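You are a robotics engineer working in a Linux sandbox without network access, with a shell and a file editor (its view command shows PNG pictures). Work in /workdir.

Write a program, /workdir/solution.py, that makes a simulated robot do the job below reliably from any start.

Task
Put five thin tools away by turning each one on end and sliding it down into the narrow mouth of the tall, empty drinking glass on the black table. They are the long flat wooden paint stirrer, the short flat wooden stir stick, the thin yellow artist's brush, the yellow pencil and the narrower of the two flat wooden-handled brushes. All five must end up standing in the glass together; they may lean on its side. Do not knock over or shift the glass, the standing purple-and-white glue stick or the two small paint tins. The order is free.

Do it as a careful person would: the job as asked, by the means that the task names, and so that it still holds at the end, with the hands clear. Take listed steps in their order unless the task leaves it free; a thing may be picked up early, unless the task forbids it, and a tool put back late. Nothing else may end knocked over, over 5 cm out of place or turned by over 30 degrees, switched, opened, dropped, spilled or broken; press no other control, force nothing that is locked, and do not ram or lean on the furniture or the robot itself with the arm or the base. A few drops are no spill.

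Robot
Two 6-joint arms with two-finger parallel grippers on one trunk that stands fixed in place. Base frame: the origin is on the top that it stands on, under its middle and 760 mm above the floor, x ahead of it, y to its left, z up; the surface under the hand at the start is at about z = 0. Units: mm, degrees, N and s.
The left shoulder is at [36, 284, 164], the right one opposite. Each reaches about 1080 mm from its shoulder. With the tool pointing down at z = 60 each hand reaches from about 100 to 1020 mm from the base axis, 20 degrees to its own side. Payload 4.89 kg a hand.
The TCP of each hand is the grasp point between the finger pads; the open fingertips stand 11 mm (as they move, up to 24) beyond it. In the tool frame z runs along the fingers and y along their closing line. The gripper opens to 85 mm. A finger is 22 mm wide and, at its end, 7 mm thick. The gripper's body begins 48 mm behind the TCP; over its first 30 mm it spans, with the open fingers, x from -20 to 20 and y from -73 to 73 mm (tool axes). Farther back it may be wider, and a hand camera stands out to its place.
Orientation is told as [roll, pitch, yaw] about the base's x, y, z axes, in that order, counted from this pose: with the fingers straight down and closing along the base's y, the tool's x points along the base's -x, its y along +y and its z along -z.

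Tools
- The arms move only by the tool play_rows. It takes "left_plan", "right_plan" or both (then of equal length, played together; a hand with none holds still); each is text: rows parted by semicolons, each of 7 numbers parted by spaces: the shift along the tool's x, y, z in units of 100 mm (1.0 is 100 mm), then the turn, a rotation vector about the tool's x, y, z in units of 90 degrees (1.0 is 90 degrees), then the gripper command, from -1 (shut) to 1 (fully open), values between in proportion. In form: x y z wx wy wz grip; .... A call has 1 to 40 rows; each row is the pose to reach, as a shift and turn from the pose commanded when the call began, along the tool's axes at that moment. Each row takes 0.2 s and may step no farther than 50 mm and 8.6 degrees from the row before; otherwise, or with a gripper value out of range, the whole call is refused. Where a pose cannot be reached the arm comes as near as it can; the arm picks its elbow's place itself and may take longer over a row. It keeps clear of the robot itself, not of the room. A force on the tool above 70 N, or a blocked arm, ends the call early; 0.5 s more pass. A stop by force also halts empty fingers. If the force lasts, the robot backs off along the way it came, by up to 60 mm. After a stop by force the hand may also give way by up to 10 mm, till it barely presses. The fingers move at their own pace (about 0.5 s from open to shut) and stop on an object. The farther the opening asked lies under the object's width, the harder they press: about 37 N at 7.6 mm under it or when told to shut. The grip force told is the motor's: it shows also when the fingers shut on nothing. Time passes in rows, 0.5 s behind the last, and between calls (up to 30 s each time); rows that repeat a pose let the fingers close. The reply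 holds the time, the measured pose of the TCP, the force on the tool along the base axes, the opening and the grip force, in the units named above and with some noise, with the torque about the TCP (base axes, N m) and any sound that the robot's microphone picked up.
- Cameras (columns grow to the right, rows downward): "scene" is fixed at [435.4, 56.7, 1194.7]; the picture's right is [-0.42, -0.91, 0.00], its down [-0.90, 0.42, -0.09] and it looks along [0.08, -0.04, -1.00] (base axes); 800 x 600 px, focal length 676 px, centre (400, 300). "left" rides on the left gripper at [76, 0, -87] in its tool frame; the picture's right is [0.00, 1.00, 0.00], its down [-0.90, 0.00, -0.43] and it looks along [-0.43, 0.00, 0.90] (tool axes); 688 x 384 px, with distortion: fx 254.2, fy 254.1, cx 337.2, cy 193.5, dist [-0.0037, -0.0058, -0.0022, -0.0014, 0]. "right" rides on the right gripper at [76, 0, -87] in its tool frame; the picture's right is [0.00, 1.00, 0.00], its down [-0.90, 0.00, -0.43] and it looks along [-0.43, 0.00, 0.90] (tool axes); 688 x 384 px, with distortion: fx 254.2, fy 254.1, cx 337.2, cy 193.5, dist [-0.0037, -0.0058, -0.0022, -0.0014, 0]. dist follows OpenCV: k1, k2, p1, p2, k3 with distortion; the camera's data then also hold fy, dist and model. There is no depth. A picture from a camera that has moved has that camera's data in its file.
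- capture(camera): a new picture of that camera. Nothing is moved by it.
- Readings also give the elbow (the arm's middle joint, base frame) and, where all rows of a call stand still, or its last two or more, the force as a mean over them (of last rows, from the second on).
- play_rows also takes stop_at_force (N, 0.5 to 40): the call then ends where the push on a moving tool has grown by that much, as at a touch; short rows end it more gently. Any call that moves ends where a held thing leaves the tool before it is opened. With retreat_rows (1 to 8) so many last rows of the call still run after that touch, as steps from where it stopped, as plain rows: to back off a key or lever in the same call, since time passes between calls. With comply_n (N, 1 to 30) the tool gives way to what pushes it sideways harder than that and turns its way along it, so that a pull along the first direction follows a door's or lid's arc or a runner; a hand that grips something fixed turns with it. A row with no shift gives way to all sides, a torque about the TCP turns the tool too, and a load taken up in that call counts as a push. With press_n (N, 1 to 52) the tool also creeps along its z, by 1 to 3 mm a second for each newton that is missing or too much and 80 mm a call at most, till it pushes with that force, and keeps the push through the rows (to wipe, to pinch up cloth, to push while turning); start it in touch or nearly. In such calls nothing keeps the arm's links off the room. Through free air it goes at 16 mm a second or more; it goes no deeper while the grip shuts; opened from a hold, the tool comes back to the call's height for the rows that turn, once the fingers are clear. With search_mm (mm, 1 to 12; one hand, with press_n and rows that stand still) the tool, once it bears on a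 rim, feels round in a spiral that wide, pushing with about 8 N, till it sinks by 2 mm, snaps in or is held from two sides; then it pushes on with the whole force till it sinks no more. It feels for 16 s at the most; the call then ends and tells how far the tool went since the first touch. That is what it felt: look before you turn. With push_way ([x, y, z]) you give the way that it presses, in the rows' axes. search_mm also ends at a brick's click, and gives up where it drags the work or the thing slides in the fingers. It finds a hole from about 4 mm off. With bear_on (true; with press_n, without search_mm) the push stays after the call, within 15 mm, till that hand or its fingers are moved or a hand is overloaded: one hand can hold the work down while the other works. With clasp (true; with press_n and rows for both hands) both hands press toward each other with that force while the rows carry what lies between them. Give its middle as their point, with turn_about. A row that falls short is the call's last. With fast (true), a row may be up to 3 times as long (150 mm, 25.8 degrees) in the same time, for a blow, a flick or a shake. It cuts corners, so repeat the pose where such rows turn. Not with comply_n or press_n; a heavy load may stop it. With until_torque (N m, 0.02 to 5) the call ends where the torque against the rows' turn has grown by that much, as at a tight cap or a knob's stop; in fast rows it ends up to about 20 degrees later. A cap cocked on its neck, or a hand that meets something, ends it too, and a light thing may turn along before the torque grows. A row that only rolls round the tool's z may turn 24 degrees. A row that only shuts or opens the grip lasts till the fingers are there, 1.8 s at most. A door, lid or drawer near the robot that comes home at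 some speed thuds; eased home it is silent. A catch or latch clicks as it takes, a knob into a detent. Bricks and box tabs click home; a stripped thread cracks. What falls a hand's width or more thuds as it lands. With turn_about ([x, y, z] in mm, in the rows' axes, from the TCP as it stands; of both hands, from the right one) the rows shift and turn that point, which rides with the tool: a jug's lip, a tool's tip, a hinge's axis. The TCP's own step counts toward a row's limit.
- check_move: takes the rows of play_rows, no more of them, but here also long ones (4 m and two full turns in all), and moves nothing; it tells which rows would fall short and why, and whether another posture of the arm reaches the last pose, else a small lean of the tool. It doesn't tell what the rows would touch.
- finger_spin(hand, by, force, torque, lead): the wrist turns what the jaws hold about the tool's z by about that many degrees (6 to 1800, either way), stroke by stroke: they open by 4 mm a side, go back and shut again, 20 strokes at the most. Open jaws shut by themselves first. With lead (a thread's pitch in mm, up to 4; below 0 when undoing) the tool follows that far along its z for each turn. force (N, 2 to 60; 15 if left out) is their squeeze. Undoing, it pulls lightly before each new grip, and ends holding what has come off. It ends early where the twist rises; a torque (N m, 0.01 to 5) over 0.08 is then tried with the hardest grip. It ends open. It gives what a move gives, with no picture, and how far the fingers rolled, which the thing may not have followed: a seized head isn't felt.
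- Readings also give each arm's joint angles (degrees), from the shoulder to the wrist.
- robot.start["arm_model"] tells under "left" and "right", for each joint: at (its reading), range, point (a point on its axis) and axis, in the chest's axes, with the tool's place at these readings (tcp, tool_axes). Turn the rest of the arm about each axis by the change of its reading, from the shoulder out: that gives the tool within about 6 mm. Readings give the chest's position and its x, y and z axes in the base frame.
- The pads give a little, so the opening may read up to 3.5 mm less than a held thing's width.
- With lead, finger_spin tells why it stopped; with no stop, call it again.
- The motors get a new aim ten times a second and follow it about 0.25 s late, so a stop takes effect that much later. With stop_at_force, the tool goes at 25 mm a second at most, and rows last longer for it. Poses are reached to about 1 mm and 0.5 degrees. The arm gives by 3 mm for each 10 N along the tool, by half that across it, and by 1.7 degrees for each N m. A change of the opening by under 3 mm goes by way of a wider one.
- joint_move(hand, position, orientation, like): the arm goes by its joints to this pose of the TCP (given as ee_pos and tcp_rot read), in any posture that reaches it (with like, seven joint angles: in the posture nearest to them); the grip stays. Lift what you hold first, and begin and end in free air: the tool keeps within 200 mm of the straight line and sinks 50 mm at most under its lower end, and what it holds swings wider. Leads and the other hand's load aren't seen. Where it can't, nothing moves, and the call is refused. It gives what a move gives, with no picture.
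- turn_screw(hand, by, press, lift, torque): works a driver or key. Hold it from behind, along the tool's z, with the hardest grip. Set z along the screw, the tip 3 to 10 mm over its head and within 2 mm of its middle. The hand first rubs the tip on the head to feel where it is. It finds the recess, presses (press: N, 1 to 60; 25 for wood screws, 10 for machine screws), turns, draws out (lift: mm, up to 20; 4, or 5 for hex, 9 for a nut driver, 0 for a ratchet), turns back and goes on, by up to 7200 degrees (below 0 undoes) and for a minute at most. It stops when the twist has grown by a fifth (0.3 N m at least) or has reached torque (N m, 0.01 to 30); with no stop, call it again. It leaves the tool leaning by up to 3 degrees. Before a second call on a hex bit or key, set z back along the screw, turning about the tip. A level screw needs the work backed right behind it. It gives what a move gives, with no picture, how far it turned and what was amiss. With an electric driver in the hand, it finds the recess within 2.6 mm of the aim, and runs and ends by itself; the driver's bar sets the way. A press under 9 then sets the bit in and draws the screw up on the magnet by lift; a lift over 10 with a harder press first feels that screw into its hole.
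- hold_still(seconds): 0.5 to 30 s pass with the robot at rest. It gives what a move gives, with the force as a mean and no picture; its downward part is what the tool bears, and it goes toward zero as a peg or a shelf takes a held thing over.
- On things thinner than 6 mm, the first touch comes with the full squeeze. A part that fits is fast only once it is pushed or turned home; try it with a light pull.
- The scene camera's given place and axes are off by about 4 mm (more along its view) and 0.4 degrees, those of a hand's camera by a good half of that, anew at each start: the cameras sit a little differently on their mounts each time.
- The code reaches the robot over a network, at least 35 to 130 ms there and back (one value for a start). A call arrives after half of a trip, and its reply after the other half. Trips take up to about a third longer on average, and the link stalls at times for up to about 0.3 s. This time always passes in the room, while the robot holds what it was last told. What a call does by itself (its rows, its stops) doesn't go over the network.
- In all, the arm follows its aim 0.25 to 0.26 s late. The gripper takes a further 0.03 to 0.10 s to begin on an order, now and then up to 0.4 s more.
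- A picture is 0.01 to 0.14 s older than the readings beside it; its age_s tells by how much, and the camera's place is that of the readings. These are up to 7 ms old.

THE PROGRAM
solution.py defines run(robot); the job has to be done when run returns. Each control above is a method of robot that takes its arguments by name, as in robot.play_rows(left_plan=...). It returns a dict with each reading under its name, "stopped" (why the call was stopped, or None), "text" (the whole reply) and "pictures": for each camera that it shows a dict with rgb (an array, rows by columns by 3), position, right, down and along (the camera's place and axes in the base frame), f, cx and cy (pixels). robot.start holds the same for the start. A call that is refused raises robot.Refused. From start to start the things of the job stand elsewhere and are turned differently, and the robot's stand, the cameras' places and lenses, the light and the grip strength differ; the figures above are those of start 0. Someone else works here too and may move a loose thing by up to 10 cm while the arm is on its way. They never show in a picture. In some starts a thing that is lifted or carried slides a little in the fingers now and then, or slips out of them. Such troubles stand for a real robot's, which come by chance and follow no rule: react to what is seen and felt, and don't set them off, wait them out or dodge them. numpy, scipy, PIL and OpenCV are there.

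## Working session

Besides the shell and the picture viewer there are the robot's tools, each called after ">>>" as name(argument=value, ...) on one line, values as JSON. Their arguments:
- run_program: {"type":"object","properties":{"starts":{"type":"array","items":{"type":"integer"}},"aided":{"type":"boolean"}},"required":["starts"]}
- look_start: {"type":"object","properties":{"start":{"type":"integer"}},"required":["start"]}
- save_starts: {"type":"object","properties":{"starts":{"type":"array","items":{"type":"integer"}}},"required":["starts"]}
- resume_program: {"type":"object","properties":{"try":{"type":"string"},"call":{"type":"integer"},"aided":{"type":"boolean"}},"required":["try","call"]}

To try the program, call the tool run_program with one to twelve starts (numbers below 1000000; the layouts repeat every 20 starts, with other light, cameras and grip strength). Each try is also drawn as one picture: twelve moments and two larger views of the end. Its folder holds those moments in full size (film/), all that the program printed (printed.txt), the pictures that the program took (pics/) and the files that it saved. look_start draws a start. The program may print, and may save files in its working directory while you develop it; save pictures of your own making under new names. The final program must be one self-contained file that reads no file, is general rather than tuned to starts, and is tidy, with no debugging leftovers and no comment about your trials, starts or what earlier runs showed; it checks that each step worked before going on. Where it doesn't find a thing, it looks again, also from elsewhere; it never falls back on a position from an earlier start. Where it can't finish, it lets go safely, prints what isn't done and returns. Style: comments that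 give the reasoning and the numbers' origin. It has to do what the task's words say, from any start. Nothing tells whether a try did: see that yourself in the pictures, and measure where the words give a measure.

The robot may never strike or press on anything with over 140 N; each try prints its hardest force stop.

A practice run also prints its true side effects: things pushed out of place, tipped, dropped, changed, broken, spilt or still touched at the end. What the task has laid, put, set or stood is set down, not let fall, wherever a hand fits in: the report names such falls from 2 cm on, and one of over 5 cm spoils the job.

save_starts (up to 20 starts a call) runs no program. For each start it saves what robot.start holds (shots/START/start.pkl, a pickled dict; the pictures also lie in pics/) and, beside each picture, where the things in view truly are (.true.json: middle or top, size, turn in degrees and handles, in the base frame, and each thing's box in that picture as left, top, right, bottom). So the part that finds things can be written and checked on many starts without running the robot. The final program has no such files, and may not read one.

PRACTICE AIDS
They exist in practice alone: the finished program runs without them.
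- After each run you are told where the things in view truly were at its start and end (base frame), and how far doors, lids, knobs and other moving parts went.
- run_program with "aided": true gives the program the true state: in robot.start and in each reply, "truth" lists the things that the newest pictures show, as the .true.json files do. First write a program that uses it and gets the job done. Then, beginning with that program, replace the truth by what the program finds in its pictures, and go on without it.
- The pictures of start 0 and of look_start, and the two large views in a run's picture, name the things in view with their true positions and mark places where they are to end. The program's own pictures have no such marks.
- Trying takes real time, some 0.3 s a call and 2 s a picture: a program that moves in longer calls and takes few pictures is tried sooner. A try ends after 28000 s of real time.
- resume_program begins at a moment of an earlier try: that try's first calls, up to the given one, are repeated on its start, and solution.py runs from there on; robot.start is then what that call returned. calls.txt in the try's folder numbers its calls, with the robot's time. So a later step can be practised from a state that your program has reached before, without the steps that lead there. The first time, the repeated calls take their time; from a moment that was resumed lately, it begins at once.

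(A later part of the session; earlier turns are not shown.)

```bash
cd /workdir; cat src/e_*.py
```

```text
# ---------------------------------------------------------------- keeping clear, and planning

def cylinder_balls(xy, radius, height, lowest=0.0):
    """The side and top of an upright cylinder as balls (rows of x, y, z and radius)."""
    size = min(radius, 8.0)
    rings = [(radius - size, z, 12) for z in np.arange(height - 2 * size, lowest, -12)] \
        + [(r, height - size, 14) for r in np.arange(radius - 2 * size, 0, -14)] + [(radius - size, height - size, 5)]
    return np.array([(xy[0] + r * np.cos(a), xy[1] + r * np.sin(a), z, size) for r, z, pitch in rings
                     for a in np.linspace(0, 2 * np.pi, int(2 * np.pi * r / pitch) + 1, endpoint=False)])


def hand_boxes(opening):
    """The hand as boxes in the tool frame, mirrored in y: their low corners, their high corners,
    and how far each is padded all round. The first two are a finger's thin end and its holder;
    the others are about 3 mm larger than side views of the hand show them."""
    half, tip = opening / 2, fingertip(opening)
    boxes = np.array([(-11, half, tip - 10, 11, half + 7, tip, 0),
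                      (-11, half, tip - 38, 11, half + 15, tip - 10, 0),
                      (-23, 0, -38, 23, half + 40, tip - 38, 0),            # the fingers' links
                      (-23, 0, -80, 23, 66 + half / 4, -38, 0),
                      (0, 0, -180, 0, 0, -105, 42),                         # the round body
                      (-58, 0, -175, -30, 17, -80, 4),                      # the block and plug on its back
                      (40, 0, -125, 98, 14, -75, 6)], float)                # the camera
    return boxes[:, :3], boxes[:, 3:6], boxes[:, 6]


def arm_balls(pose, corners):
    """The forearm and the wrist's three housings: 45 mm in radius, and 62 at the joints."""
    flange = pose[0] - 160 * pose[1][:, 2]
    ends = np.vstack([corners, flange])
    links = [np.linspace(a, b, n) for a, b, n in zip(ends, ends[1:], (9, 3, 3, 3))]
    return np.vstack([np.c_[np.vstack(links), np.full(18, 45)], np.c_[corners, np.full(4, 62)]])


class Room:
    """What is known to be where. `lying` and `inside` (the glass) map names to (tool, lie)."""

    def __init__(self):
        self.round = {kind: [] for kind in ROUND}
        self.glass = None
        self.lying, self.inside = {}, {}
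        self.doubts = []        # balls round places where something may stand
        self.bedded = set()     # the names of tools that seem to lie on something flat, as on the canvas
        self.misses = []        # where a tool could not be taken or laid down

    @property
    def top(self):
        """The height of the glass with all that stands in it."""
        return max([GLASS_HEIGHT] + [lie.at(tool.length)[2] for tool, lie in self.inside.values()])

    def is_taken(self, tool, lie):
        """Whether another tool is known to be along most of this lie."""
        points = np.c_[lie.at(np.linspace(0, tool.length, 9)), np.zeros(9)]
        return any(np.median([ball_gap(point[None], other.balls(its_lie)) for point in points]) < 2
                   for name, (other, its_lie) in {**self.lying, **self.inside}.items() if name != tool.name)

    def is_in_glass(self, tool, lie):
        middle = lie.at(tool.length / 2)
        return abs(lie.axis[2]) > 0.8 and np.linalg.norm(middle[:2] - self.glass) < GLASS_MOUTH + 5

    def obstacles(self, arm, but=None):
        """Everything that an arm must keep clear of, as balls: but for one tool, by its name."""
        parts = [cylinder_balls(xy, ROUND[kind][0] + 2, ROUND[kind][1] + 1)
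                 for kind in ("stand", "cup", "tin", "glue") for xy in self.round[kind]]
        # The jar, tub and bottles on the stand reach 132 mm from its middle and are up to 192 mm high.
        parts += [cylinder_balls(xy, 132, 195, 68) for xy in self.round["stand"]]
        parts += self.doubts + ([] if self.glass is None else [cylinder_balls(self.glass, 32, GLASS_HEIGHT)])
        parts += [tool.balls(lie) for name, (tool, lie) in {**self.lying, **self.inside}.items() if name != but]
        other = arm.other
        hand = np.array([(0, -40, -5, 32), (0, 40, -5, 32), (0, -35, -55, 45), (0, 35, -55, 45),
                         (0, 0, -110, 50), (-45, 0, -100, 28), (75, 0, -100, 42)], float)
        parts += [arm_balls(other.pose, other.chain.forward(other.joints)[1]),
                  np.c_[other.pose[0] + hand[:, :3] @ other.pose[1].T, hand[:, 3]]]
        if other.held:
            parts.append(other.held[0].balls(other.held[1].out_of(other.pose)))
        return np.vstack(parts)


def gaps(arm, joints, opening, obstacles, pose=None):
    """How far the fingers' ends, and how far the rest of the arm, are from the nearest obstacle.
    Flat things are not mapped (canvas, rag, beads: up to 25 mm), so the hand's body stays above
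    that, and the arm above the 45 mm of a cup that may have been overlooked."""
    model_pose, corners = arm.chain.forward(joints)
    place, axes = pose or model_pose
    (low, high, padding), links = hand_boxes(opening), arm_balls(model_pose, corners)
    near = obstacles[np.abs(obstacles[:, :3] - place).max(1) < 260]
    local = (near[:, None, :3] - place) @ axes
    local[..., 1] = np.abs(local[..., 1])
    apart = np.linalg.norm(np.maximum(np.maximum(low - local, local - high), 0), axis=2) - near[:, 3:]
    apart = apart.min(0, initial=999) - padding
    down = axes[2] * [1, 0, 1]
    lowest = place[2] + np.minimum(low * down, high * down).sum(1) - high[:, 1] * abs(axes[2, 1]) - padding
    return apart[:2].min(), min(apart[2:].min(), lowest[2:].min() - 12, lowest[4:].min() - 25,
                                ball_gap(links, obstacles), np.min(links[:, 2] - links[:, 3]) - 45)


def pose_gaps(arm, pose, opening, obstacles):
    """As gaps(), for a pose; far below zero if the arm does not reach it."""
    joints = arm.chain.inverse(pose)
    return (-99, -99) if joints is None else gaps(arm, joints, opening, obstacles, pose)


def travel_gap(arm, joints, obstacles):
    """The least gap of an arm and of what it holds, which both keep some way above the table."""
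    if joints is None:
        return -99
    pose = arm.chain.forward(joints)[0]
    least = min(*gaps(arm, joints, max(arm.opening, arm.asked), obstacles), pose[0][2] - 25)
    if arm.held:
        balls = arm.held[0].balls(arm.held[1].out_of(pose))[::5]
        least = min(least, ball_gap(balls, obstacles), balls[:, 2].min() - 10)
    return least


def line_is_clear(arm, pose, shift, obstacles, wanted):
    """Whether a straight move from a pose keeps the wanted gap."""
    steps = np.linspace(0, shift, int(np.linalg.norm(shift) / 12) + 2)[1:]
    return all(travel_gap(arm, arm.chain.inverse(shifted(pose, step)), obstacles) > wanted for step in steps)


def plan_way_out(room, arm):
    """A level shift after which the way up is free, as a tool may have lain under another. It also
    keeps the tool from being carried over the bottles on the stand: the swing to the glass bulges
    out by up to 80 mm."""
    obstacles = room.obstacles(arm)
    wanted = min(20, travel_gap(arm, arm.joints, obstacles)) - 2
    middle = arm.held[1].out_of(arm.pose).at(arm.held[0].length / 2)

    def cost(shift):
        halfway = ((middle + shift)[:2] + room.glass) / 2
        return np.linalg.norm(shift) + sum(4 * max(0, ROUND["stand"][0] + 80 - np.linalg.norm(halfway - xy))
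                                           for xy in room.round["stand"])

    shifts = [0 * UP] + [away * heading(way) for away in range(20, 200, 20) for way in range(0, 360, 30)]
    return next((shift for shift in sorted(shifts, key=cost) if line_is_clear(arm, arm.pose, shift, obstacles, wanted)
                 and line_is_clear(arm, shifted(arm.pose, shift), 150 * UP, obstacles, wanted)), 0 * UP)


def plan_route(room, arm, goal):
    """A way to a pose with 20 mm to spare, or with as much as its two ends have; None if there is
    none. It goes up, swings over and comes down, as low as it can, and is told as the swing's two
    ends, each a pose with its joint angles."""
    obstacles = room.obstacles(arm)

    def places_over(pose, joints):
        """Straight up; or at a slant, where that does not lead into the open."""
        wanted = min(20, travel_gap(arm, joints, obstacles)) - 3
        for way in [UP] + [UP + 0.7 * heading(degrees) for degrees in range(0, 360, 45)]:
            places = [(pose, joints)]
            for rise in (50, 60, 80, 100):
                if not line_is_clear(arm, places[-1][0], rise * way, obstacles, wanted):
                    break
                higher = shifted(places[-1][0], rise * way)
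                places.append((higher, arm.chain.inverse(higher)))
            places = [place for place in places if travel_gap(arm, place[1], obstacles) > 20]
            if places:
                break
        return places

    end = arm.chain.inverse(goal)
    swings = [] if end is None else product(places_over(arm.pose, arm.joints), places_over(goal, end))
    for up, over in sorted(swings, key=lambda swing: sum(pose[0][2] for pose, _ in swing)):
        count = int(np.abs(up[1] - over[1]).max() / np.radians(2)) + 2
        if all(travel_gap(arm, joints, obstacles) > 20 for joints in np.linspace(up[1], over[1], count)):
            return up, over
    return None


# Where a camera has what it looks at (tool frame): well above the fingers in its picture, or
# 35 degrees to the side, which lets it look down on a thing without the hand being over it.
AHEAD, ASIDE = np.array([-0.31, 0, 0.95]), np.array([0, 0.57, 0.82])


def looking_pose(room, arm, target, away, yaw, lift=0.0, roll=0.0, sight=AHEAD):
    """A pose whose camera sees a point from `away` mm or as much farther, or turned as little, as
    it takes to keep clear."""
    obstacles = room.obstacles(arm)
    for swerve, share in ((0, 1), (0, 0.5), (40, 1), (-40, 1), (90, 0.5), (-90, 0.5), (180, 0.5)):
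        axes = turn(heading(yaw + swerve) * np.radians(roll * share)) @ hand_axes(yaw + swerve, lift * share)
        for more in (0, 40, 80, 140):
            pose = target - axes @ (arm.mount.place + (away + more) * sight), axes
            if min(pose_gaps(arm, pose, 85, obstacles)) > 25:
                return pose
    raise NoWay(f"the {arm.side} camera has no place to look from")


# With a tool standing on the glass's floor, the fingers are 3 mm above the rim at this station.
RIM_STATION = GLASS_HEIGHT - GLASS_FLOOR + 3
# A tool that cannot be held that high is let go at most this far above the floor.
MOST_DROP = 17.0


def fingertip_low(pose, opening):
    """The height of the fingertips' lower corner."""
    return pose[0][2] + fingertip(opening) * pose[1][2, 2] - 11 * abs(pose[1][2, 0])


class Grasp:
    """The fingers close across a tool's width and meet its axis at `slant` degrees, the hand
    leaning toward its upper end, and the camera toward its foot unless `flipped`. The fingertips'
    deeper corner lies `depth` mm under the axis at `station`, or as deep as the surface under the
    tool allows; `play` is the gap at either side before closing."""

    def __init__(self, tool, lie, bedded, slant, station, depth, play, flipped=False):
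        self.tool, self.lie, self.station, self.play = tool, lie, station, play
        self.choices = bedded, slant, station, depth, play, flipped
        # The fingertips stay half a mm above the surface.
        height = tool.thickness / 2 - 0.5 if bedded else (lie.at(station)[2] - 0.5) / max(lie.normal[2], 0.01)
        self.depth, self.on_surface = min(depth, height), height < depth
        sine, cosine = np.sin(np.radians(slant)), np.cos(np.radians(slant))
        # The other corner of the 22 mm wide fingertip is the lowest point once the tool is upright.
        self.drop = max(0.0, RIM_STATION - (station - 22 * sine))
        # The stations that the pads cover, where a flat tool's whole edge counts.
        under = self.depth + tool.flat * tool.thickness / 2
        first = station - min(under * sine / max(cosine, 1e-6), 22 / sine - under * cosine / sine)
        last = station + under * cosine / sine
        self.cover = min(last, tool.solid[1]) - max(first, tool.solid[0])
        self.width = 2 * tool.half_width(np.linspace(first, last, 9)).max()
        self.opening = self.width + 2 * play
        x, z = cosine * lie.normal - sine * lie.axis, -sine * lie.normal - cosine * lie.axis
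        corner = lie.at(station) - self.depth * lie.normal
        axes = np.column_stack([x, lie.across, z])
        self.pose = corner + 11 * x - fingertip(self.width) * z, axes * [-1, -1, 1] if flipped else axes

    def at(self, lie):
        """The same grasp for a slightly different lie."""
        return Grasp(self.tool, Lie(lie.foot, lie.axis, self.lie.across), *self.choices)

    def above(self, height):
        return shifted(self.pose, height * self.lie.normal)


def grasp_options(room, tool, lie, for_glass):
    """Grasps of a tool counted from one of its ends, with costs that count like mm of missing
    clearance. For the glass the fingers take the upper end, at a slant that has the hand pointing
    14 to 35 degrees down at the mouth, since a level hand would bring the wrist near the table.
    Other grasps only serve to carry the tool to where there is room."""
    if for_glass:
        ways = product((55, 62, 69, 76), tool.solid[1] + np.array([10, 6, 2, -2, -6, -12]), [False])
    else:
        ways = product((90, 76, 69, 60, 50), np.arange(tool.solid[0] + 22, tool.solid[1], 6), (False, True))
    # The hand may lean to either side of a round tool, which gets a finger out of a narrow gap.
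    for (slant, station, flipped), roll in product(ways, (0,) if tool.flat else (0, -20, 20, -45, 45)):
        # The end of a fingertip rides up over a thin tool on a surface, where its corner does not.
        if tool.thickness < 5 and slant > 70 \
                or sum(np.linalg.norm(lie.at(station) - miss) < 12 for miss in room.misses) > 1:
            continue
        rolled = Lie(lie.foot, lie.axis, turn(lie.axis * np.radians(roll)) @ np.cross(UP, lie.axis))
        group = []
        for depth in (3.5, 6, 10, 15):
            if roll and lie.at(station)[2] < depth + 16:        # the lower finger would meet the table
                break
            for play in (6, 4, 2.7, 2):
                grasp = Grasp(tool, rolled, tool.name in room.bedded, slant, station, depth, play, flipped)
                # The farther inside the pads a tool lies, the farther it may slide before it is lost.
                cost = 0.3 * max(0, 13 - grasp.cover) + 0.03 * max(0, 22 - grasp.cover) + 0.3 * (6 - play) \
                    + 0.2 * max(0, 6 - grasp.depth) + 0.08 * (15 - grasp.depth) + 0.03 * abs(roll)
                if for_glass:
                    cost += 0.2 * grasp.drop + 0.03 * abs(slant - 62)
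                else:
                    cost += 0.02 * (90 - slant) + 0.03 * abs(station - 11 - tool.length / 2) \
                        + 2 * (not tool.may_stand) + flipped
                # The stir stick's rounded end, 2 mm thick, gives no hold while it lies on a surface.
                holds = grasp.cover > min(6, 1.5 * tool.thickness) \
                    and not (tool.thickness < 3 and grasp.on_surface and station > tool.length - 15)
                if holds and (grasp.drop <= MOST_DROP or not for_glass):
                    group.append((cost, grasp))
            if grasp.on_surface:
                break
        if group:
            yield sorted(group, key=lambda option: option[0])


def plan_grasp(room, arm, tool, lie, for_glass):
    """The best grasp that keeps clear of everything else, or None."""
    groups = [group for way_up, its_lie in ((tool, lie), (tool.upended, lie.upended(tool.length)))
              if way_up.may_stand or not for_glass for group in grasp_options(room, way_up, its_lie, for_glass)]
    obstacles = room.obstacles(arm, but=tool.name)
    best_cost, best = np.inf, None
    for group in sorted(groups, key=lambda group: group[0][0]):
        for cost, grasp in group:
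            rest = 0
            for height in (0, 15, 40):
                if cost >= best_cost:
                    break
                fingers, rest = pose_gaps(arm, grasp.above(height), grasp.opening, obstacles)
                # While another kind of grasp is left to try, a finger wants a gap 4.5 mm wider than
                # itself. As the last resort it may graze a neighbour, which gives way.
                tight = min(fingers - 1, fingers + grasp.play - 4.5) < 0 if for_glass else fingers < -0.5
                cost += np.inf if tight or rest < 0 else max(0, 4 - fingers) + 0.05 * max(0, 25 - rest)
            if cost < best_cost:
                best_cost, best = cost, grasp
            if rest < -12:      # the grasps of a group differ by less than that
                break
    return best


def plan_slide(room, arm, tool, lie):
    """For a tool that the fingers cannot get round: a pose of the shut fingers on top of it, and
    the level shift that brings it to where they can."""
    obstacles, balls = room.obstacles(arm, but=tool.name), tool.balls(lie)

    def least_gap(pose, shifts):
        least = np.inf
        for shift in shifts:
            least = min(least, *pose_gaps(arm, shifted(pose, shift), 0, obstacles))
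            if least <= 0:
                break
        return least

    presses = []
    for lift, yaw, station in product((0, 15, -15, 30, -30, 45, -45), range(0, 360, 20), np.linspace(*tool.solid, 7)):
        axes = hand_axes(yaw, lift)
        # The fingertips touch with their lower edge.
        top = lie.at(station) + UP * min(tool.thickness / 2, tool.half_width(station))
        pose = top - fingertip(0) * axes[:, 2] + 11 * np.sign(axes[2, 0].round(3)) * axes[:, 0], axes
        presses.append((min(12 - 0.1 * abs(lift), least_gap(pose, [0 * UP, 40 * UP])), pose))
    presses = sorted((press for press in presses if press[0] > 0), key=lambda press: -press[0])

    # A round tool would roll out from under the fingers if it were slid sideways.
    swerves = (0, 180) + (30, -30, 150, -150, 60, -60, 120, -120, 90, -90) * tool.flat
    for away, swerve in product((40, 70, 110, 150, 200), swerves):
        shifts = np.linspace(0, away * heading(bearing(lie.axis) + swerve), away // 10 + 1)
        gaps_on_way = [ball_gap(balls[::3] + np.r_[shift, 0], obstacles) for shift in shifts]
        if min(gaps_on_way) < min(1, gaps_on_way[0]) - 1:
            continue
        best_gap, best = 0, None
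        for gap, pose in presses:
            if gap > best_gap:
                gap = min(gap, least_gap(pose, [shifts[-1] + 40 * UP, *shifts[::-2]]))
            if gap > best_gap:
                best_gap, best = gap, pose
        # There has to be room 10 mm before the end, as the tool may lag behind the fingers.
        if best and plan_grasp(room, arm, tool, Lie(lie.foot + shifts[-2], lie.axis), for_glass=False):
            return best, shifts[-1]
    raise NoRoom("the fingers find no room to take it")


def carrying_pose(in_hand, lie):
    """The hand's pose that brings a held tool to a lie."""
    axes = np.column_stack([lie.axis, lie.across, lie.normal]) @ [in_hand.axis, in_hand.across, in_hand.normal]
    return lie.foot - axes @ in_hand.foot, axes


def resting_places(room, tool, now, clutter):
    """Level lies for a tool, the best first: on plain table or cloth near where it is now. For the
    stir stick, lying across a tin's lid is better still, as that leaves its ends free."""
    grid, marks = clutter
    spots = grid.xy[::6, ::6].reshape(-1, 2)
    options = []
    for swerve in range(-180, 180, 20):
        axis = heading(bearing(now.across) - 90 + swerve)
        # 15 mm beyond either end and 30 mm to either side, for the fingers.
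        patch = np.array([s * axis + t * np.cross(UP, axis) for t in (-30, -10, 10, 30)
                          for s in np.linspace(-1, 1, 15) * (tool.length / 2 + 15)])
        cells = (spots[:, None] + patch[:, :2] - grid.low) / grid.cell
        worst = ndimage.map_coordinates(marks, np.moveaxis(cells, -1, 0), order=0, cval=1).max(1)
        costs = np.linalg.norm(spots - now.at(tool.length / 2)[:2], axis=1) + 1500 * np.maximum(worst, 0.12)
        options += [(costs[i] + abs(swerve), np.r_[spots[i], 0], axis) for i in np.flatnonzero(worst < 0.35)]
        if tool.thickness < 3:
            options += [(abs(swerve), np.r_[xy, ROUND["tin"][1]], axis) for xy in room.round["tin"]]
    return [Lie(spot + UP * tool.thickness / 2 - axis * tool.length / 2, axis)
            for _, spot, axis in sorted(options, key=lambda option: option[0])[:2000]]


def plan_lay_down(room, arm, clutter):
    """A lie for the held tool, if possible with room to take it for the glass, and the hand's pose
    that brings it or the fingertips down there."""
    tool, in_hand = arm.held
    # A flat tool that has turned its faces to the pads is set down askew, so that it tips over flat.
    roll = np.radians(20) * (tool.flat and arm.opening < 12)
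    obstacles = room.obstacles(arm)
    tops = obstacles[:, 2] + obstacles[:, 3]
    for needs_room, lie in product((True, False), resting_places(room, tool, in_hand.out_of(arm.pose), clutter)):
        floor = lie.foot[2] - tool.thickness / 2
        if ball_gap(tool.balls(lie)[::5], obstacles[tops > floor + 1.5]) < 35 \
                or any(np.linalg.norm(lie.at(tool.length / 2) - miss) < 12 for miss in room.misses):
            continue
        pose = carrying_pose(in_hand, Lie(lie.foot, lie.axis, turn(lie.axis * roll) @ lie.across))
        pose = shifted(pose, max(0.0, -fingertip_low(pose, arm.opening)) * UP)
        way_up, its_lie = (tool, lie) if tool.may_stand else (tool.upended, lie.upended(tool.length))
        then = Grasp(way_up, its_lie, False, 66, way_up.solid[1], 6, 6)
        if pose_gaps(arm, pose, arm.opening + 12, obstacles)[1] > 5 * needs_room \
                and (not needs_room or min(pose_gaps(arm, then.pose, then.opening, obstacles)) > 8) \
                and plan_route(room, arm, shifted(pose, 45 * UP)):
            return lie, pose
    raise Setback("there is no free place to lay it down")


# The hand comes at the glass on this heading: from its own side, and away from the stand.
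APPROACH = -30.0
# The order of the work, and where each tool's axis is to meet the glass's floor and the level of
# its rim, in mm (ahead, to the left) of its middle as the hand sees it. Each leans toward its own
# part of the wall and leaves the near side free for the next; short before long, so that no tool
# already standing is in the fingers' way.
SLOTS = {STICK: ((13, 0), (22, 0)), NARROW_BRUSH: ((4, 0), (14, 0)), ARTIST_BRUSH: ((-4, -13), (1, -21)),
         PENCIL: ((-4, 14), (1, 21)), PADDLE: ((-12, 0), (-17, 0))}
TOOLS = {tool.name: tool for tool in SLOTS}


def plan_way_in(room, arm, slot, blocked, rng):
    """The lie on the glass's floor that the held tool can reach by sliding along its own axis, as
    near its slot as the others allow, and away from lies that proved `blocked`. Also tells how
    far above that lie the fingers have to stop; below zero, how much deeper they could go."""
    tool, in_hand = arm.held
    count = 3000
    spread = rng.uniform(0, 1, (count, 1, 1)) ** 2
    spread[0] = 0
    aside = spread * rng.normal(0, 14, (count, 2, 2))
    swerve = np.round(spread[:, 0, 0] * rng.normal(0, 3, count)).clip(-5, 5) * 15
    to_base = turn(UP * np.radians(APPROACH))[:2, :2]
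    ends = np.dstack([room.glass + (np.array(slot) + aside) @ to_base.T,
                      np.tile([GLASS_FLOOR, GLASS_HEIGHT], (count, 1))])
    lies = Lie(ends[:, 0], ends[:, 1] - ends[:, 0], heading(APPROACH + swerve + 90).T)

    def half_width(stations):
        """Of the room that it sweeps: all that is lower on the tool passes each station."""
        return np.interp(stations, tool.outline[:, 0], np.maximum.accumulate(tool.outline[:, 1]))

    # The wall must not be touched at all: 0.5 N at the rim would begin to tip the glass.
    stations = np.array([1, 14, 70, GLASS_HEIGHT - GLASS_FLOOR])
    half = half_width(stations)
    radius = np.minimum(half, tool.thickness / 2)
    wall = np.interp(stations, [0, stations[-1]], [GLASS_WELL, GLASS_MOUTH]) - radius
    to_wall = np.min([wall - np.linalg.norm((lies.at(stations) + side * (half - radius)[:, None]
                                             * lies.across[:, None])[..., :2] - room.glass, axis=2)
                      for side in (-1, 1)], axis=(0, 2))
    to_others = np.full(count, 9.0)
    for other, lie in room.inside.values():
        balls = other.balls(lie)[::2]
        along, across, normal = [way @ balls[:, :3].T - np.sum(way * lies.foot, 1, keepdims=True)
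                                 for way in (lies.axis, lies.across, lies.normal)]
        half = half_width(along)
        radius = np.minimum(half, tool.thickness / 2)
        apart = np.hypot(np.maximum(np.abs(across) - half + radius, 0), normal) - radius - balls[:, 3]
        to_others = np.minimum(to_others, apart.min(1))
    costs = 0.1 * np.linalg.norm(aside, axis=2).sum(1) + 0.02 * np.abs(swerve) \
        + 1.5 * np.maximum(0, 3 - to_wall) + np.maximum(0, 2.5 - to_others) + np.where(to_wall < 1.5, np.inf, 0)
    for lie in blocked:
        costs += 0.5 * np.maximum(0, 14 - np.linalg.norm(lie.at([0, stations[-1]]) - ends, axis=2).sum(1))

    obstacles = room.obstacles(arm)
    best_cost, best = np.inf, None
    for i in np.argsort(costs)[:300]:
        if costs[i] >= best_cost:
            break
        lie = lies.pick(i)
        pose = carrying_pose(in_hand, lie)
        drop = max(-10.0, GLASS_HEIGHT + 3 - fingertip_low(pose, arm.opening))
        on_way = [shifted(pose, (max(drop, 0) + rise) * lie.axis) for rise in (0, 20, 150)]
        fingers, rest = np.min([pose_gaps(arm, each, arm.opening + 7, obstacles) for each in on_way], axis=0)
        cost = costs[i] + 0.7 * max(0, 2 - fingers) + 0.3 * max(0, 5 - rest)
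        if rest > -3 and drop < MOST_DROP + 6 and cost < best_cost:
            best_cost, best = cost, (lie, drop)
    if best is None:
        raise Setback("it cannot be brought into the glass as it is held")
    LOG('way in', round(best_cost, 1), 'ab', (best[0].at([0, 136])[:, :2] - room.glass) @ to_base, 'drop', round(best[1], 1), 'az', round(bearing(-best[0].normal)))  #D
    return best
```

```bash
cd /workdir; sed -n 1,260p src/f_*.py
```

```text
# ---------------------------------------------------------------- the job

# Where each camera looks over the table from, as (eye, yaw, lift). Together they see all that the
# left arm reaches from several sides, and the fingers stay above everything on the table.
SURVEY = {"right": [((250, -200, 380), 0, 0), ((420, -330, 400), 90, 0), ((680, -250, 400), 70, 10),
                    ((400, -50, 380), -80, -10), ((330, -130, 330), 10, -25)],
          "left": [((400, 330, 400), 0, 0), ((650, 330, 400), 10, 0), ((800, 330, 380), -90, 0),
                   ((720, 80, 380), -10, 10), ((620, 160, 400), -90, -10), ((560, 0, 400), 70, 0),
                   ((420, 80, 400), 0, 0), ((300, -80, 380), -30, -10)]}
PARKED = {"left": np.array([330.0, 470.0, 400.0]), "right": np.array([330.0, -470.0, 400.0])}

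# A tool's true lie scores 0.35 to 0.7, and what merely resembles it up to 0.27. In the fingers,
# where it is expected anyway and only a part of it may show, less will do.
FOUND, CONFIRMED = 0.32, 0.22


class Job:
    """The left hand takes the tools. The right one lends its camera, to see from the side how a
    tool sits in the fingers and how it stands in the glass."""

    def __init__(self, robot):
        self.robot = robot
        self.hand, self.watcher = Arm(robot, "left"), Arm(robot, "right")
        self.hand.other, self.watcher.other = self.watcher, self.hand
        self.room = Room()
        self.rng = np.random.default_rng(0)
        self.views, self.clutter, self.surveys = [], None, 0
        self.lost = {}      # by a tool's name: round which point to look for it anew

    # ------------------------------------------------------------ moving and looking

    def travel(self, arm, goal):
        """To a pose, if need be by way of the arm's parking place."""
        route = plan_route(self.room, arm, goal)
        if route is None and goal[0] is not PARKED[arm.side]:
            self.park(arm)
            route = plan_route(self.room, arm, goal)
        if route is None:
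            raise NoWay(f"the {arm.side} arm has no clear way")
        arm.swing(route, goal)

    def park(self, arm):
        if np.linalg.norm(arm.pose[0] - PARKED[arm.side]) > 20:
            self.travel(arm, (PARKED[arm.side], HAND_DOWN))

    def look_at(self, arm, target, *how):
        """A view of a point; see looking_pose()."""
        arm.asked = 85.0
        self.travel(arm, looking_pose(self.room, arm, target, *how))
        return arm.look()

    def look_round(self, arm, target, away, ways):
        """Views of a point in several ways, as for looking_pose(): those that the arm can take."""
        views = []
        for way in ways:
            with suppress(NoWay):
                views.append(self.look_at(arm, target, away, *way))
        return views

    def survey(self):
        """Looks the whole table over, from other places each time, and finds all there is on it."""
        room, views = self.room, []
        aside = heading(120.0 * self.surveys) * 50 * (self.surveys > 0)
        self.surveys += 1
        for arm, other in ((self.watcher, self.hand), (self.hand, self.watcher)):
            self.park(other)
            arm.asked = 85.0
            for eye, yaw, lift in SURVEY[arm.side]:
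                pose = arm.eye_pose(eye + aside, yaw, lift)
                clear = [shifted(pose, rise * UP) for rise in (0, 80)
                         if min(pose_gaps(arm, shifted(pose, rise * UP), 85, room.obstacles(arm))) > 25]
                if clear and plan_route(room, arm, clear[0]):
                    self.travel(arm, clear[0])
                    views.append(arm.look())
        self.views = views
        calibrate(views, [self.hand.mount, self.watcher.mount])
        LOG('calibrated', self.hand.mount.error, self.watcher.mount.error)  #D
        self.clutter = clutter_map(views)
        for kind, places in find_round_things(views).items():
            # What an earlier survey saw and this one does not may merely be hidden.
            room.round[kind] = places + [old for old in room.round[kind]
                                         if all(np.linalg.norm(old - xy) > 20 for xy in places)]
        LOG('round', room.round)  #D
        if room.glass is None:
            self.find_glass(self.hand, room.round["glass"])
        if room.glass is not None:
            room.lying.clear()
            self.spot([tool for tool in SLOTS if tool.name not in room.inside], views)
        for view in views:      # only their features are needed from now on
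            view.blurred.clear()

    def spot(self, tools, views):
        """Notes where tools lie outside the glass. The best fits claim their places first, as the
        stir stick also fits half of the paint stirrer."""
        room, votes = self.room, Votes(views)
        fits = [(score, tool, lie) for tool in tools for score, lie in search_tool(views, votes, tool, self.rng)]
        unseen = set(tools)
        for score, tool, lie in sorted(fits, key=lambda fit: -fit[0]):
            if tool in unseen: LOG('spot', tool.name, round(score, 2), room.is_taken(tool, lie), DESC(tool, lie))  #D
            if score > FOUND and tool in unseen and not room.is_taken(tool, lie):
                unseen.remove(tool)
                if not room.is_in_glass(tool, lie):
                    room.lying[tool.name] = tool, rested(tool, lie)
                    wide = wide_brush_beside(views, lie, self.rng) if tool is NARROW_BRUSH else None
                    if wide:
                        room.lying[WIDE_BRUSH.name] = WIDE_BRUSH, wide

    def search(self, tool, near):
        """For a tool that is not where it was: first round a point, then over the whole table.
        Tells whether it was found."""
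        lying = self.room.lying
        lying.pop(tool.name, None)
        self.park(self.watcher)
        views = self.look_round(self.hand, np.r_[near[:2], 20], 330,
                                ((0, 12, 0), (0, -15, 25), (0, -15, -25), (-80, -5, 0)))
        if len(views) > 1:
            self.spot([tool], views)
        if tool.name not in lying:
            self.survey()
        return tool.name in lying

    def find_lost(self):
        """Looks for each tool that has fallen or gone: on the table, or else in the glass."""
        while self.lost:
            name, near = self.lost.popitem()
            if not self.search(TOOLS[name], near):
                self.look_into_glass(TOOLS[name])
        self.room.doubts = []

    def find_glass(self, arm, places):
        """Checks the places that may be the glass from close by, and tells whether one of them is.
        Its rim scores 0.34 to 0.57 there, and anything else up to 0.22."""
        room, best, least = self.room, None, 0.25
        room.doubts = [cylinder_balls(xy, 32 + 8 * bool(room.inside), room.top) for xy in places]
        for xy in places[:4]:
            views = self.look_round(arm, np.r_[xy, GLASS_HEIGHT], 190, ((0, 5, 0), (0, -18, 25), (0, -18, -25)))
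            if len(views) < 2:
                continue
            xy, score = fit_glass(views, xy, self.rng)
            LOG('glass', xy, score)  #D
            if score > least:
                best, least = xy, score
            if score > 0.33:
                break
        if best is None:
            return False
        room.doubts = []
        if room.glass is None or np.linalg.norm(best - room.glass) > 5:
            for _, lie in room.inside.values():
                lie.foot[:2] += best - room.glass
            room.glass = best
        return True

    # ------------------------------------------------------------ taking a tool

    def examine(self, tool):
        """Two close views from either side of a tool. Tells them, once they show it where it was
        last seen, and brings its lie and those of its neighbours up to date."""
        room = self.room
        if tool.name not in room.lying:
            self.lost[tool.name] = room.glass
            self.find_lost()
        for _ in range(4):
            if tool.name not in room.lying:
                raise Setback("it is not on the table")
            lie = room.lying[tool.name][1]
            # Facing as it will for the grasp spares the wrist a half turn.
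            grasp = plan_grasp(room, self.hand, tool, lie, for_glass=True)
            middle, yaw = lie.at(tool.length / 2), bearing((grasp.lie if grasp else lie).axis)
            views = [self.look_at(self.hand, middle, 120 + 0.55 * tool.length, yaw, -12, roll) for roll in (-27, 27)]
            neighbours = [other for other, its_lie in room.lying.values()
                          if other is not tool and ball_gap(other.balls(its_lie), tool.balls(lie)) < 30]
            if neighbours:      # a finger has only 2 or 3 mm to spare between them
                calibrate(self.views + views, [self.hand.mount, self.watcher.mount])
                LOG('calibrated', self.hand.mount.error, self.watcher.mount.error)  #D
            for each in [tool] + neighbours:
                expected = room.lying[each.name][1]
                seen, score = find_near(views, each, expected, self.rng)
                LOG('close', each.name, round(score, 2), 'roll', round(np.degrees(np.arcsin(seen.across[2]))), DESC(each, seen))  #D
                seen = rested(each, seen)
                if score > 0.9 * FOUND and seen.off(expected, each.length) < 12:
                    room.lying[each.name] = each, seen
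                elif each in SLOTS:
                    self.lost[each.name] = expected.at(each.length / 2)
            has_stayed = tool.name not in self.lost
            self.find_lost()        # also a neighbour, which may now be in the fingers' way
            if has_stayed and tool.name in room.lying:
                return views
        raise Setback("it does not stay where it was seen")

    def slide_free(self, tool):
        """Slides a tool, under the shut fingertips, to where it can be taken."""
        hand, lie = self.hand, self.room.lying[tool.name][1]
        pose, shift = plan_slide(self.room, hand, tool, lie)
        LOG('slide', pose[0] - lie.foot, np.degrees(np.arccos(-pose[1][2, 2])), shift)  #D
        hand.grip(0)
        self.travel(hand, shifted(pose, 40 * UP))
        hand.line(shifted(pose, 14 * UP))
        hand.settle(shifted(pose, 14 * UP))
        if hand.feel(shifted(pose, -6 * UP), force=2.5, step=1.0):
            # The rubber pads hold it better than the table does; 4 N is 50 times its weight.
            hand.play([shifted(hand.pose, step) for step in np.linspace(0, shift, 25)],
                      press_n=4, push_way=(-UP @ hand.pose[1]).tolist())
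            self.room.lying[tool.name] = tool, Lie(lie.foot + shift, lie.axis, lie.across)
        hand.line(shifted(hand.pose, 40 * UP))

    def take(self, tool):
        """Picks a tool up. Tells whether it is held in a way that serves for the glass."""
        hand, room = self.hand, self.room
        self.park(self.watcher)
        for _ in range(3):
            views = self.examine(tool)
            lie = room.lying[tool.name][1]
            for_glass = plan_grasp(room, hand, tool, lie, for_glass=True)
            grasp = for_glass or plan_grasp(room, hand, tool, lie, for_glass=False)
            if not grasp:
                self.slide_free(tool)
                continue
            LOG('grasp', bool(for_glass), grasp.tool is tool, grasp.choices, round(grasp.depth, 1), 'roll', round(np.degrees(np.arcsin(grasp.lie.across[2]))), 'cover', round(grasp.cover, 1), 'drop', round(grasp.drop, 1), pose_gaps(hand, grasp.pose, grasp.opening, room.obstacles(hand, but=tool.name)))  #D
            room.misses.append(grasp.lie.at(grasp.station))     # until the tool is lifted
            hand.grip(grasp.opening)
            self.travel(hand, grasp.above(40))
            hand.line(grasp.above(22))
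            # A last look, since things get moved while the arm is on its way. A tool in glare still
            # scores 0.14, and the place that one has left up to 0.07.
            view, lie = hand.look(), lie if grasp.tool is tool else lie.upended(tool.length)
            seen, score = fit_lie([view], grasp.tool, lie, [4, 1.5, 0, 1.5, 0, 0], self.rng)
            ends = [0, tool.length]  #D
            LOG('last look', round(score, 2), round(lie_score([view], grasp.tool, lie), 2), (seen.at(ends) - lie.at(ends)).ravel())  #D
            if score > 0.11 and seen.off(lie, tool.length) < 5:
                break
            hand.line(grasp.above(60))
        else:
            raise Setback("it does not stay where it was seen")
        lie = rested(grasp.tool, fit_lie(views + [view], grasp.tool, lie, [1.5, 0.7, 1.5, 0.7, 1.5, 0], self.rng)[0])
        LOG('final lie', DESC(grasp.tool, lie))  #D
        grasp = grasp.at(lie)

        self.close_on(grasp)
        del room.lying[tool.name]
        room.bedded.discard(tool.name)
        hand.line(shifted(hand.pose, 25 * grasp.lie.normal))
        room.misses.clear()
        drawn_out = shifted(hand.pose, plan_way_out(room, hand))
        LOG('way out', drawn_out[0] - hand.pose[0])  #D
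        hand.line(drawn_out, shifted(drawn_out, 25 * UP))
        hand.look()  #D
        # Less than its width between the pads means that it has turned over.
        return bool(for_glass) and hand.opening > grasp.width - 3.5

    def close_on(self, grasp):
        """Goes down round a tool and shuts the fingers on it."""
        hand, room, lie = self.hand, self.room, grasp.lie
        hand.line(grasp.above(grasp.depth + 8))
        hand.settle(grasp.above(grasp.depth + 8))
        # The fingertips find the surface under a tool by touch. The table's height is known well,
        # that of anything else only from the pictures.
        hand.feel(grasp.above(-4 * grasp.on_surface), force=2.5, step=1.0)
        early = (hand.pose[0] - grasp.pose[0]) @ lie.normal
        LOG('down', (hand.pose[0] - grasp.pose[0]) @ np.column_stack([lie.axis, lie.across, lie.normal]), hand.force)  #D
```

```bash
cd /workdir; sed -n 261,500p src/f_*.py; cat build.py
```

```text
        if early > (4.5 if grasp.tool.name in room.bedded else 2.5):
            room.bedded.add(grasp.tool.name)
            hand.line(grasp.above(40))
            raise Setback("the fingers met something on the way down")
        hand.grip(0)
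        LOG('shut', hand.opening, grasp.width, hand.force)  #D
        if hand.is_empty or hand.opening > grasp.width + 3.5:
            hand.grip(grasp.opening)
            hand.line(grasp.above(40))
            raise Setback("the fingers did not close on it")
        # Closing has brought it midway between the fingers.
        in_hand = lie.into(hand.pose)
        hand.held = grasp.tool, Lie(in_hand.foot * [1, 0, 1], in_hand.axis * [1, 0, 1], in_hand.across * [0, 1, 0])

    def lay_down(self):
        """Lays the held tool flat on a free place."""
        hand = self.hand
        tool = hand.held[0]
        self.park(self.watcher)
        lie, pose = plan_lay_down(self.room, hand, self.clutter)
        LOG('lay down', DESC(tool, lie))  #D
        self.travel(hand, shifted(pose, 45 * UP))
        touched = hand.feel(shifted(pose, 12 * UP), force=2.5, step=5) \
            or hand.feel(shifted(pose, -5 * UP), force=2.5, step=1.5)
        if not touched and hand.held[1].out_of(hand.pose).at(tool.length / 2)[2] > 20:
            self.room.misses.append(lie.at(tool.length / 2))
            hand.line(shifted(pose, 45 * UP))
            raise Setback("nothing bears it where it was to be laid")
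        if hand.pose[0][2] > pose[0][2] + 10:
            # One end has come down first. A firmer push swings it flat between the pads.
            hand.feel(shifted(pose, 3 * UP), force=8, step=1.5)
        LOG('laid', touched, hand.pose[0] - pose[0], hand.force)  #D
        if touched:
            hand.line(shifted(hand.pose, 1.0 * UP))
        self.let_go(12)
        self.room.lying[tool.name] = (tool, lie) if tool in SLOTS else (tool.upended, lie.upended(tool.length))
        hand.line(shifted(hand.pose, 50 * UP))

    def let_go(self, wider):
        self.hand.held = None
        self.hand.grip(self.hand.opening + wider)

    # ------------------------------------------------------------ the glass

    def watch(self):
        """The right camera's view of the glass and of what hangs over it, square to the hand."""
        return self.look_at(self.watcher, np.r_[self.room.glass, 130], 350, APPROACH + 90, 28)

    def measure_hold(self):
        """Finds how the tool sits in the fingers, where it may have slid or swung."""
        hand = self.hand
        views = [self.watch(), hand.look()]
        tool, in_hand = hand.held
        lie, score = find_in_fingers(views, tool, in_hand, hand.pose, self.rng)
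        LOG('in hand', round(score, 2), [round(lie_score([v], tool, lie), 2) for v in views], ((lie.at([0, tool.length]) - in_hand.out_of(hand.pose).at([0, tool.length])) @ np.column_stack([lie.axis, lie.across, lie.normal])).ravel(), DESC(tool, lie))  #D
        if score < CONFIRMED:
            raise Setback("it is not seen in the fingers")
        hand.held = tool, lie.into(hand.pose)

    def glass_has_stayed(self):
        """The right camera looks down on the rim, past the hand that waits over it. One such view
        scores 0.31 and more, and places the glass within 5 mm."""
        glass = self.room.glass
        views = self.look_round(self.watcher, np.r_[glass, GLASS_HEIGHT], 230, [(APPROACH, 0, 0, ASIDE)])
        xy, score = fit_glass(views, glass, self.rng) if views else (glass, 0)
        LOG('glass check', round(score, 2), xy - glass, [np.linalg.norm(view.eye - np.r_[glass, GLASS_HEIGHT]).round() for view in views])  #D
        return score > 0.28 and np.linalg.norm(xy - glass) < 6

    def follow_glass(self):
        """Finds the glass again, within the 10 cm that it may have been moved."""
        was = self.room.glass
        self.park(self.hand)
        views = self.look_round(self.watcher, np.r_[was, GLASS_HEIGHT], 300,
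                                ((0, 10, 0), (0, -18, 25), (0, -18, -25), (60, -25, 0)))
        places = [xy for _, xy in rim_peaks(views, "glass") if np.linalg.norm(xy - was) < 130] if views else []
        if not self.find_glass(self.watcher, places + [was]):
            raise Setback("the glass is not where it was")
        self.park(self.watcher)

    def hover(self, slot):
        """Turns the held tool on end over the glass, its foot above all that stands in there."""
        lie, _ = plan_way_in(self.room, self.hand, slot, [], self.rng)
        rise = self.room.top - GLASS_FLOOR + 25
        self.travel(self.hand, shifted(carrying_pose(self.hand.held[1], lie), rise * lie.axis))

    def stand_in_glass(self, slot):
        """Slides the held tool down to the glass's floor and lets go."""
        hand, room = self.hand, self.room
        self.hover(slot)
        if not self.glass_has_stayed():
            self.follow_glass()
            self.hover(slot)
        blocked = []
        for _ in range(4):
            self.measure_hold()
            tool, in_hand = hand.held
            lie, drop = plan_way_in(room, hand, slot, blocked, self.rng)
            pose = carrying_pose(in_hand, lie)
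            entry = shifted(pose, (room.top - GLASS_FLOOR + 12) * lie.axis)
            hand.line(entry)
            hand.settle(entry)
            # Long rows for most of the way, short ones for a gentle touch of the floor.
            if not hand.feel(shifted(pose, (max(drop, 0) + 10) * lie.axis), force=2.0, step=7):
                hand.feel(shifted(pose, drop * lie.axis), force=2.0, step=1.2)
            reached = in_hand.out_of(hand.pose)
            LOG('inserted', reached.foot - lie.foot, hand.force, DESC(tool, reached))  #D
            if reached.foot[2] < GLASS_FLOOR + max(MOST_DROP, drop + 4):
                break
            blocked.append(lie)
            hand.line(shifted(hand.pose, (room.top + 25 - reached.foot[2]) * lie.axis))
        else:
            raise Setback("its way into the glass is blocked")
        self.let_go(7)
        room.inside[tool.name] = tool, Lie(np.r_[reached.foot[:2], GLASS_FLOOR], reached.axis, reached.across)
        hand.line(shifted(hand.pose, -55 * hand.pose[1][:, 2]))

    def look_into_glass(self, newcomer):
        """Finds how the tools stand in the glass. Tells whether the newcomer is seen among them."""
        room = self.room
        mouth = np.r_[room.glass, 110]
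        views = [self.look_at(self.hand, mouth, 250, APPROACH, 22), self.watch(),
                 self.look_at(self.hand, mouth, 250, APPROACH, -5, -35)]
        LOG('glass after', *fit_glass(views[::2], room.glass, self.rng))  #D
        upright = Lie(np.r_[room.glass, GLASS_FLOOR], UP)
        guesses = [room.inside[newcomer.name]] if newcomer.name in room.inside \
            else [(newcomer, upright), (newcomer.upended, upright)]
        (seen, score), tool = max(((find_in_glass(views, tool, lie, room.glass, self.rng), tool)
                                   for tool, lie in guesses), key=lambda fit: fit[0][1])
        LOG('newcomer', tool.name, round(score, 2), room.is_taken(tool, seen), DESC(tool, seen))  #D
        is_there = score > FOUND + 0.08 * room.is_taken(tool, seen)
        if is_there:
            room.inside[tool.name] = tool, seen
        for name, (tool, lie) in room.inside.items():
            if name != newcomer.name:
                # They hide each other, so one is taken to have moved only if that fits clearly better.
                seen, score = find_in_glass(views, tool, lie, room.glass, self.rng)
                LOG('standing', name, round(score, 2), round(lie_score(views, tool, lie), 2), room.is_taken(tool, seen), DESC(tool, seen))  #D
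                if score > max(FOUND, lie_score(views, tool, lie) + 0.04) and not room.is_taken(tool, seen):
                    room.inside[name] = tool, seen
        return is_there

    # ------------------------------------------------------------ all of it

    def clear_round(self, tool):
        """Lays aside a tool that is in the way of this one. The higher it lies, the farther it
        hinders, as the hand widens upward."""
        balls = tool.balls(self.room.lying[tool.name][1])
        for other, lie in self.room.lying.values():
            if other in SLOTS and other is not tool \
                    and ball_gap(other.balls(lie), balls) < 25 + 1.5 * lie.at(other.length / 2)[2]:
                self.take(other)
                self.lay_down()
                return

    def put_away(self, tool):
        room = self.room
        try:
            serves = self.take(tool)
        except NoRoom:
            self.clear_round(tool)
            raise
        if not serves:
            self.lay_down()
            if not self.take(tool):
                raise Setback("it cannot be held by its end")
        self.stand_in_glass(SLOTS[tool])
        if not self.look_into_glass(tool):
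            # The others may hide it: it counts as inside if it is nowhere on the table.
            released = room.inside.pop(tool.name)
            if self.search(tool, room.glass):
                raise Setback("it did not stay in the glass")
            room.inside[tool.name] = released

    def recover(self):
        """After a setback: the hand comes free and empty, and what it has dropped is looked for."""
        hand, room = self.hand, self.room
        if hand.held and hand.is_empty:
            tool = hand.held[0]
            hand.held, self.lost[tool.name] = None, hand.pose[0]
            # Until it is found, it may as well have come to stand in the glass or against it.
            room.doubts = [cylinder_balls(room.glass, 45, GLASS_FLOOR + tool.length)]
        if hand.held:
            self.lay_down()
        elif hand.pose[0][2] < 260:
            hand.line(shifted(hand.pose, 60 * UP))
        self.find_lost()

    def do(self):
        room = self.room
        for _ in range(3):
            if room.glass is None or any(len(room.round[kind]) < count for kind, count in EXPECTED.items()):
                self.survey()
        if room.glass is None:
            raise Setback("the glass is nowhere to be seen")
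        # Six tries for each tool, and four more at the end, when the others are out of its way.
        in_trouble = False
        for tool in [tool for tries in (6, 4) for tool in SLOTS for _ in range(tries)]:
            try:
                if in_trouble:
                    self.recover()
                    in_trouble = False
                if tool.name not in room.inside:
                    LOG('=====', tool.name)  #D
                    self.put_away(tool)
            except (Setback, self.robot.Refused) as setback:
                in_trouble = True
                print(f"{tool.name}: {setback}")
                LOG('SETBACK', setback)  #D
        if in_trouble:
            self.recover()

    def withdraw(self):
        """Both hands end empty and away from the things. What is still held is set down there."""
        hand = self.hand
        if hand.is_empty:
            hand.held = None
        for arm in (self.watcher, hand):
            self.park(arm)
        if hand.held:
            hand.feel(shifted(hand.pose, -hand.pose[0][2] * UP), force=4, step=4)
            self.let_go(20)
            hand.line(shifted(hand.pose, 150 * UP))


def run(robot):
    job = Job(robot)
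    for step in (job.do, job.withdraw):
        try:
            step()
        except (Setback, robot.Refused) as setback:
            print(f"stopped: {setback}")
    left = [tool.name for tool in SLOTS if tool.name not in job.room.inside]
    print("not in the glass: " + ", ".join(left) if left else "all five tools stand in the glass")
import glob,sys,re
s=''.join(open(f).read() for f in sorted(glob.glob('/workdir/src/[a-f]_*.py')))
if len(sys.argv)>1 and sys.argv[1]=='final':
    s=''.join(l for l in s.splitlines(True) if not l.rstrip().endswith('#D'))
else:
    s+=open('/workdir/dev/foot.py').read()
    for extra in sys.argv[1:]: s+=open(extra).read()
compile(s,'solution.py','exec')
open('/workdir/solution.py','w').write(s); print(len(s.splitlines()),'lines')
```

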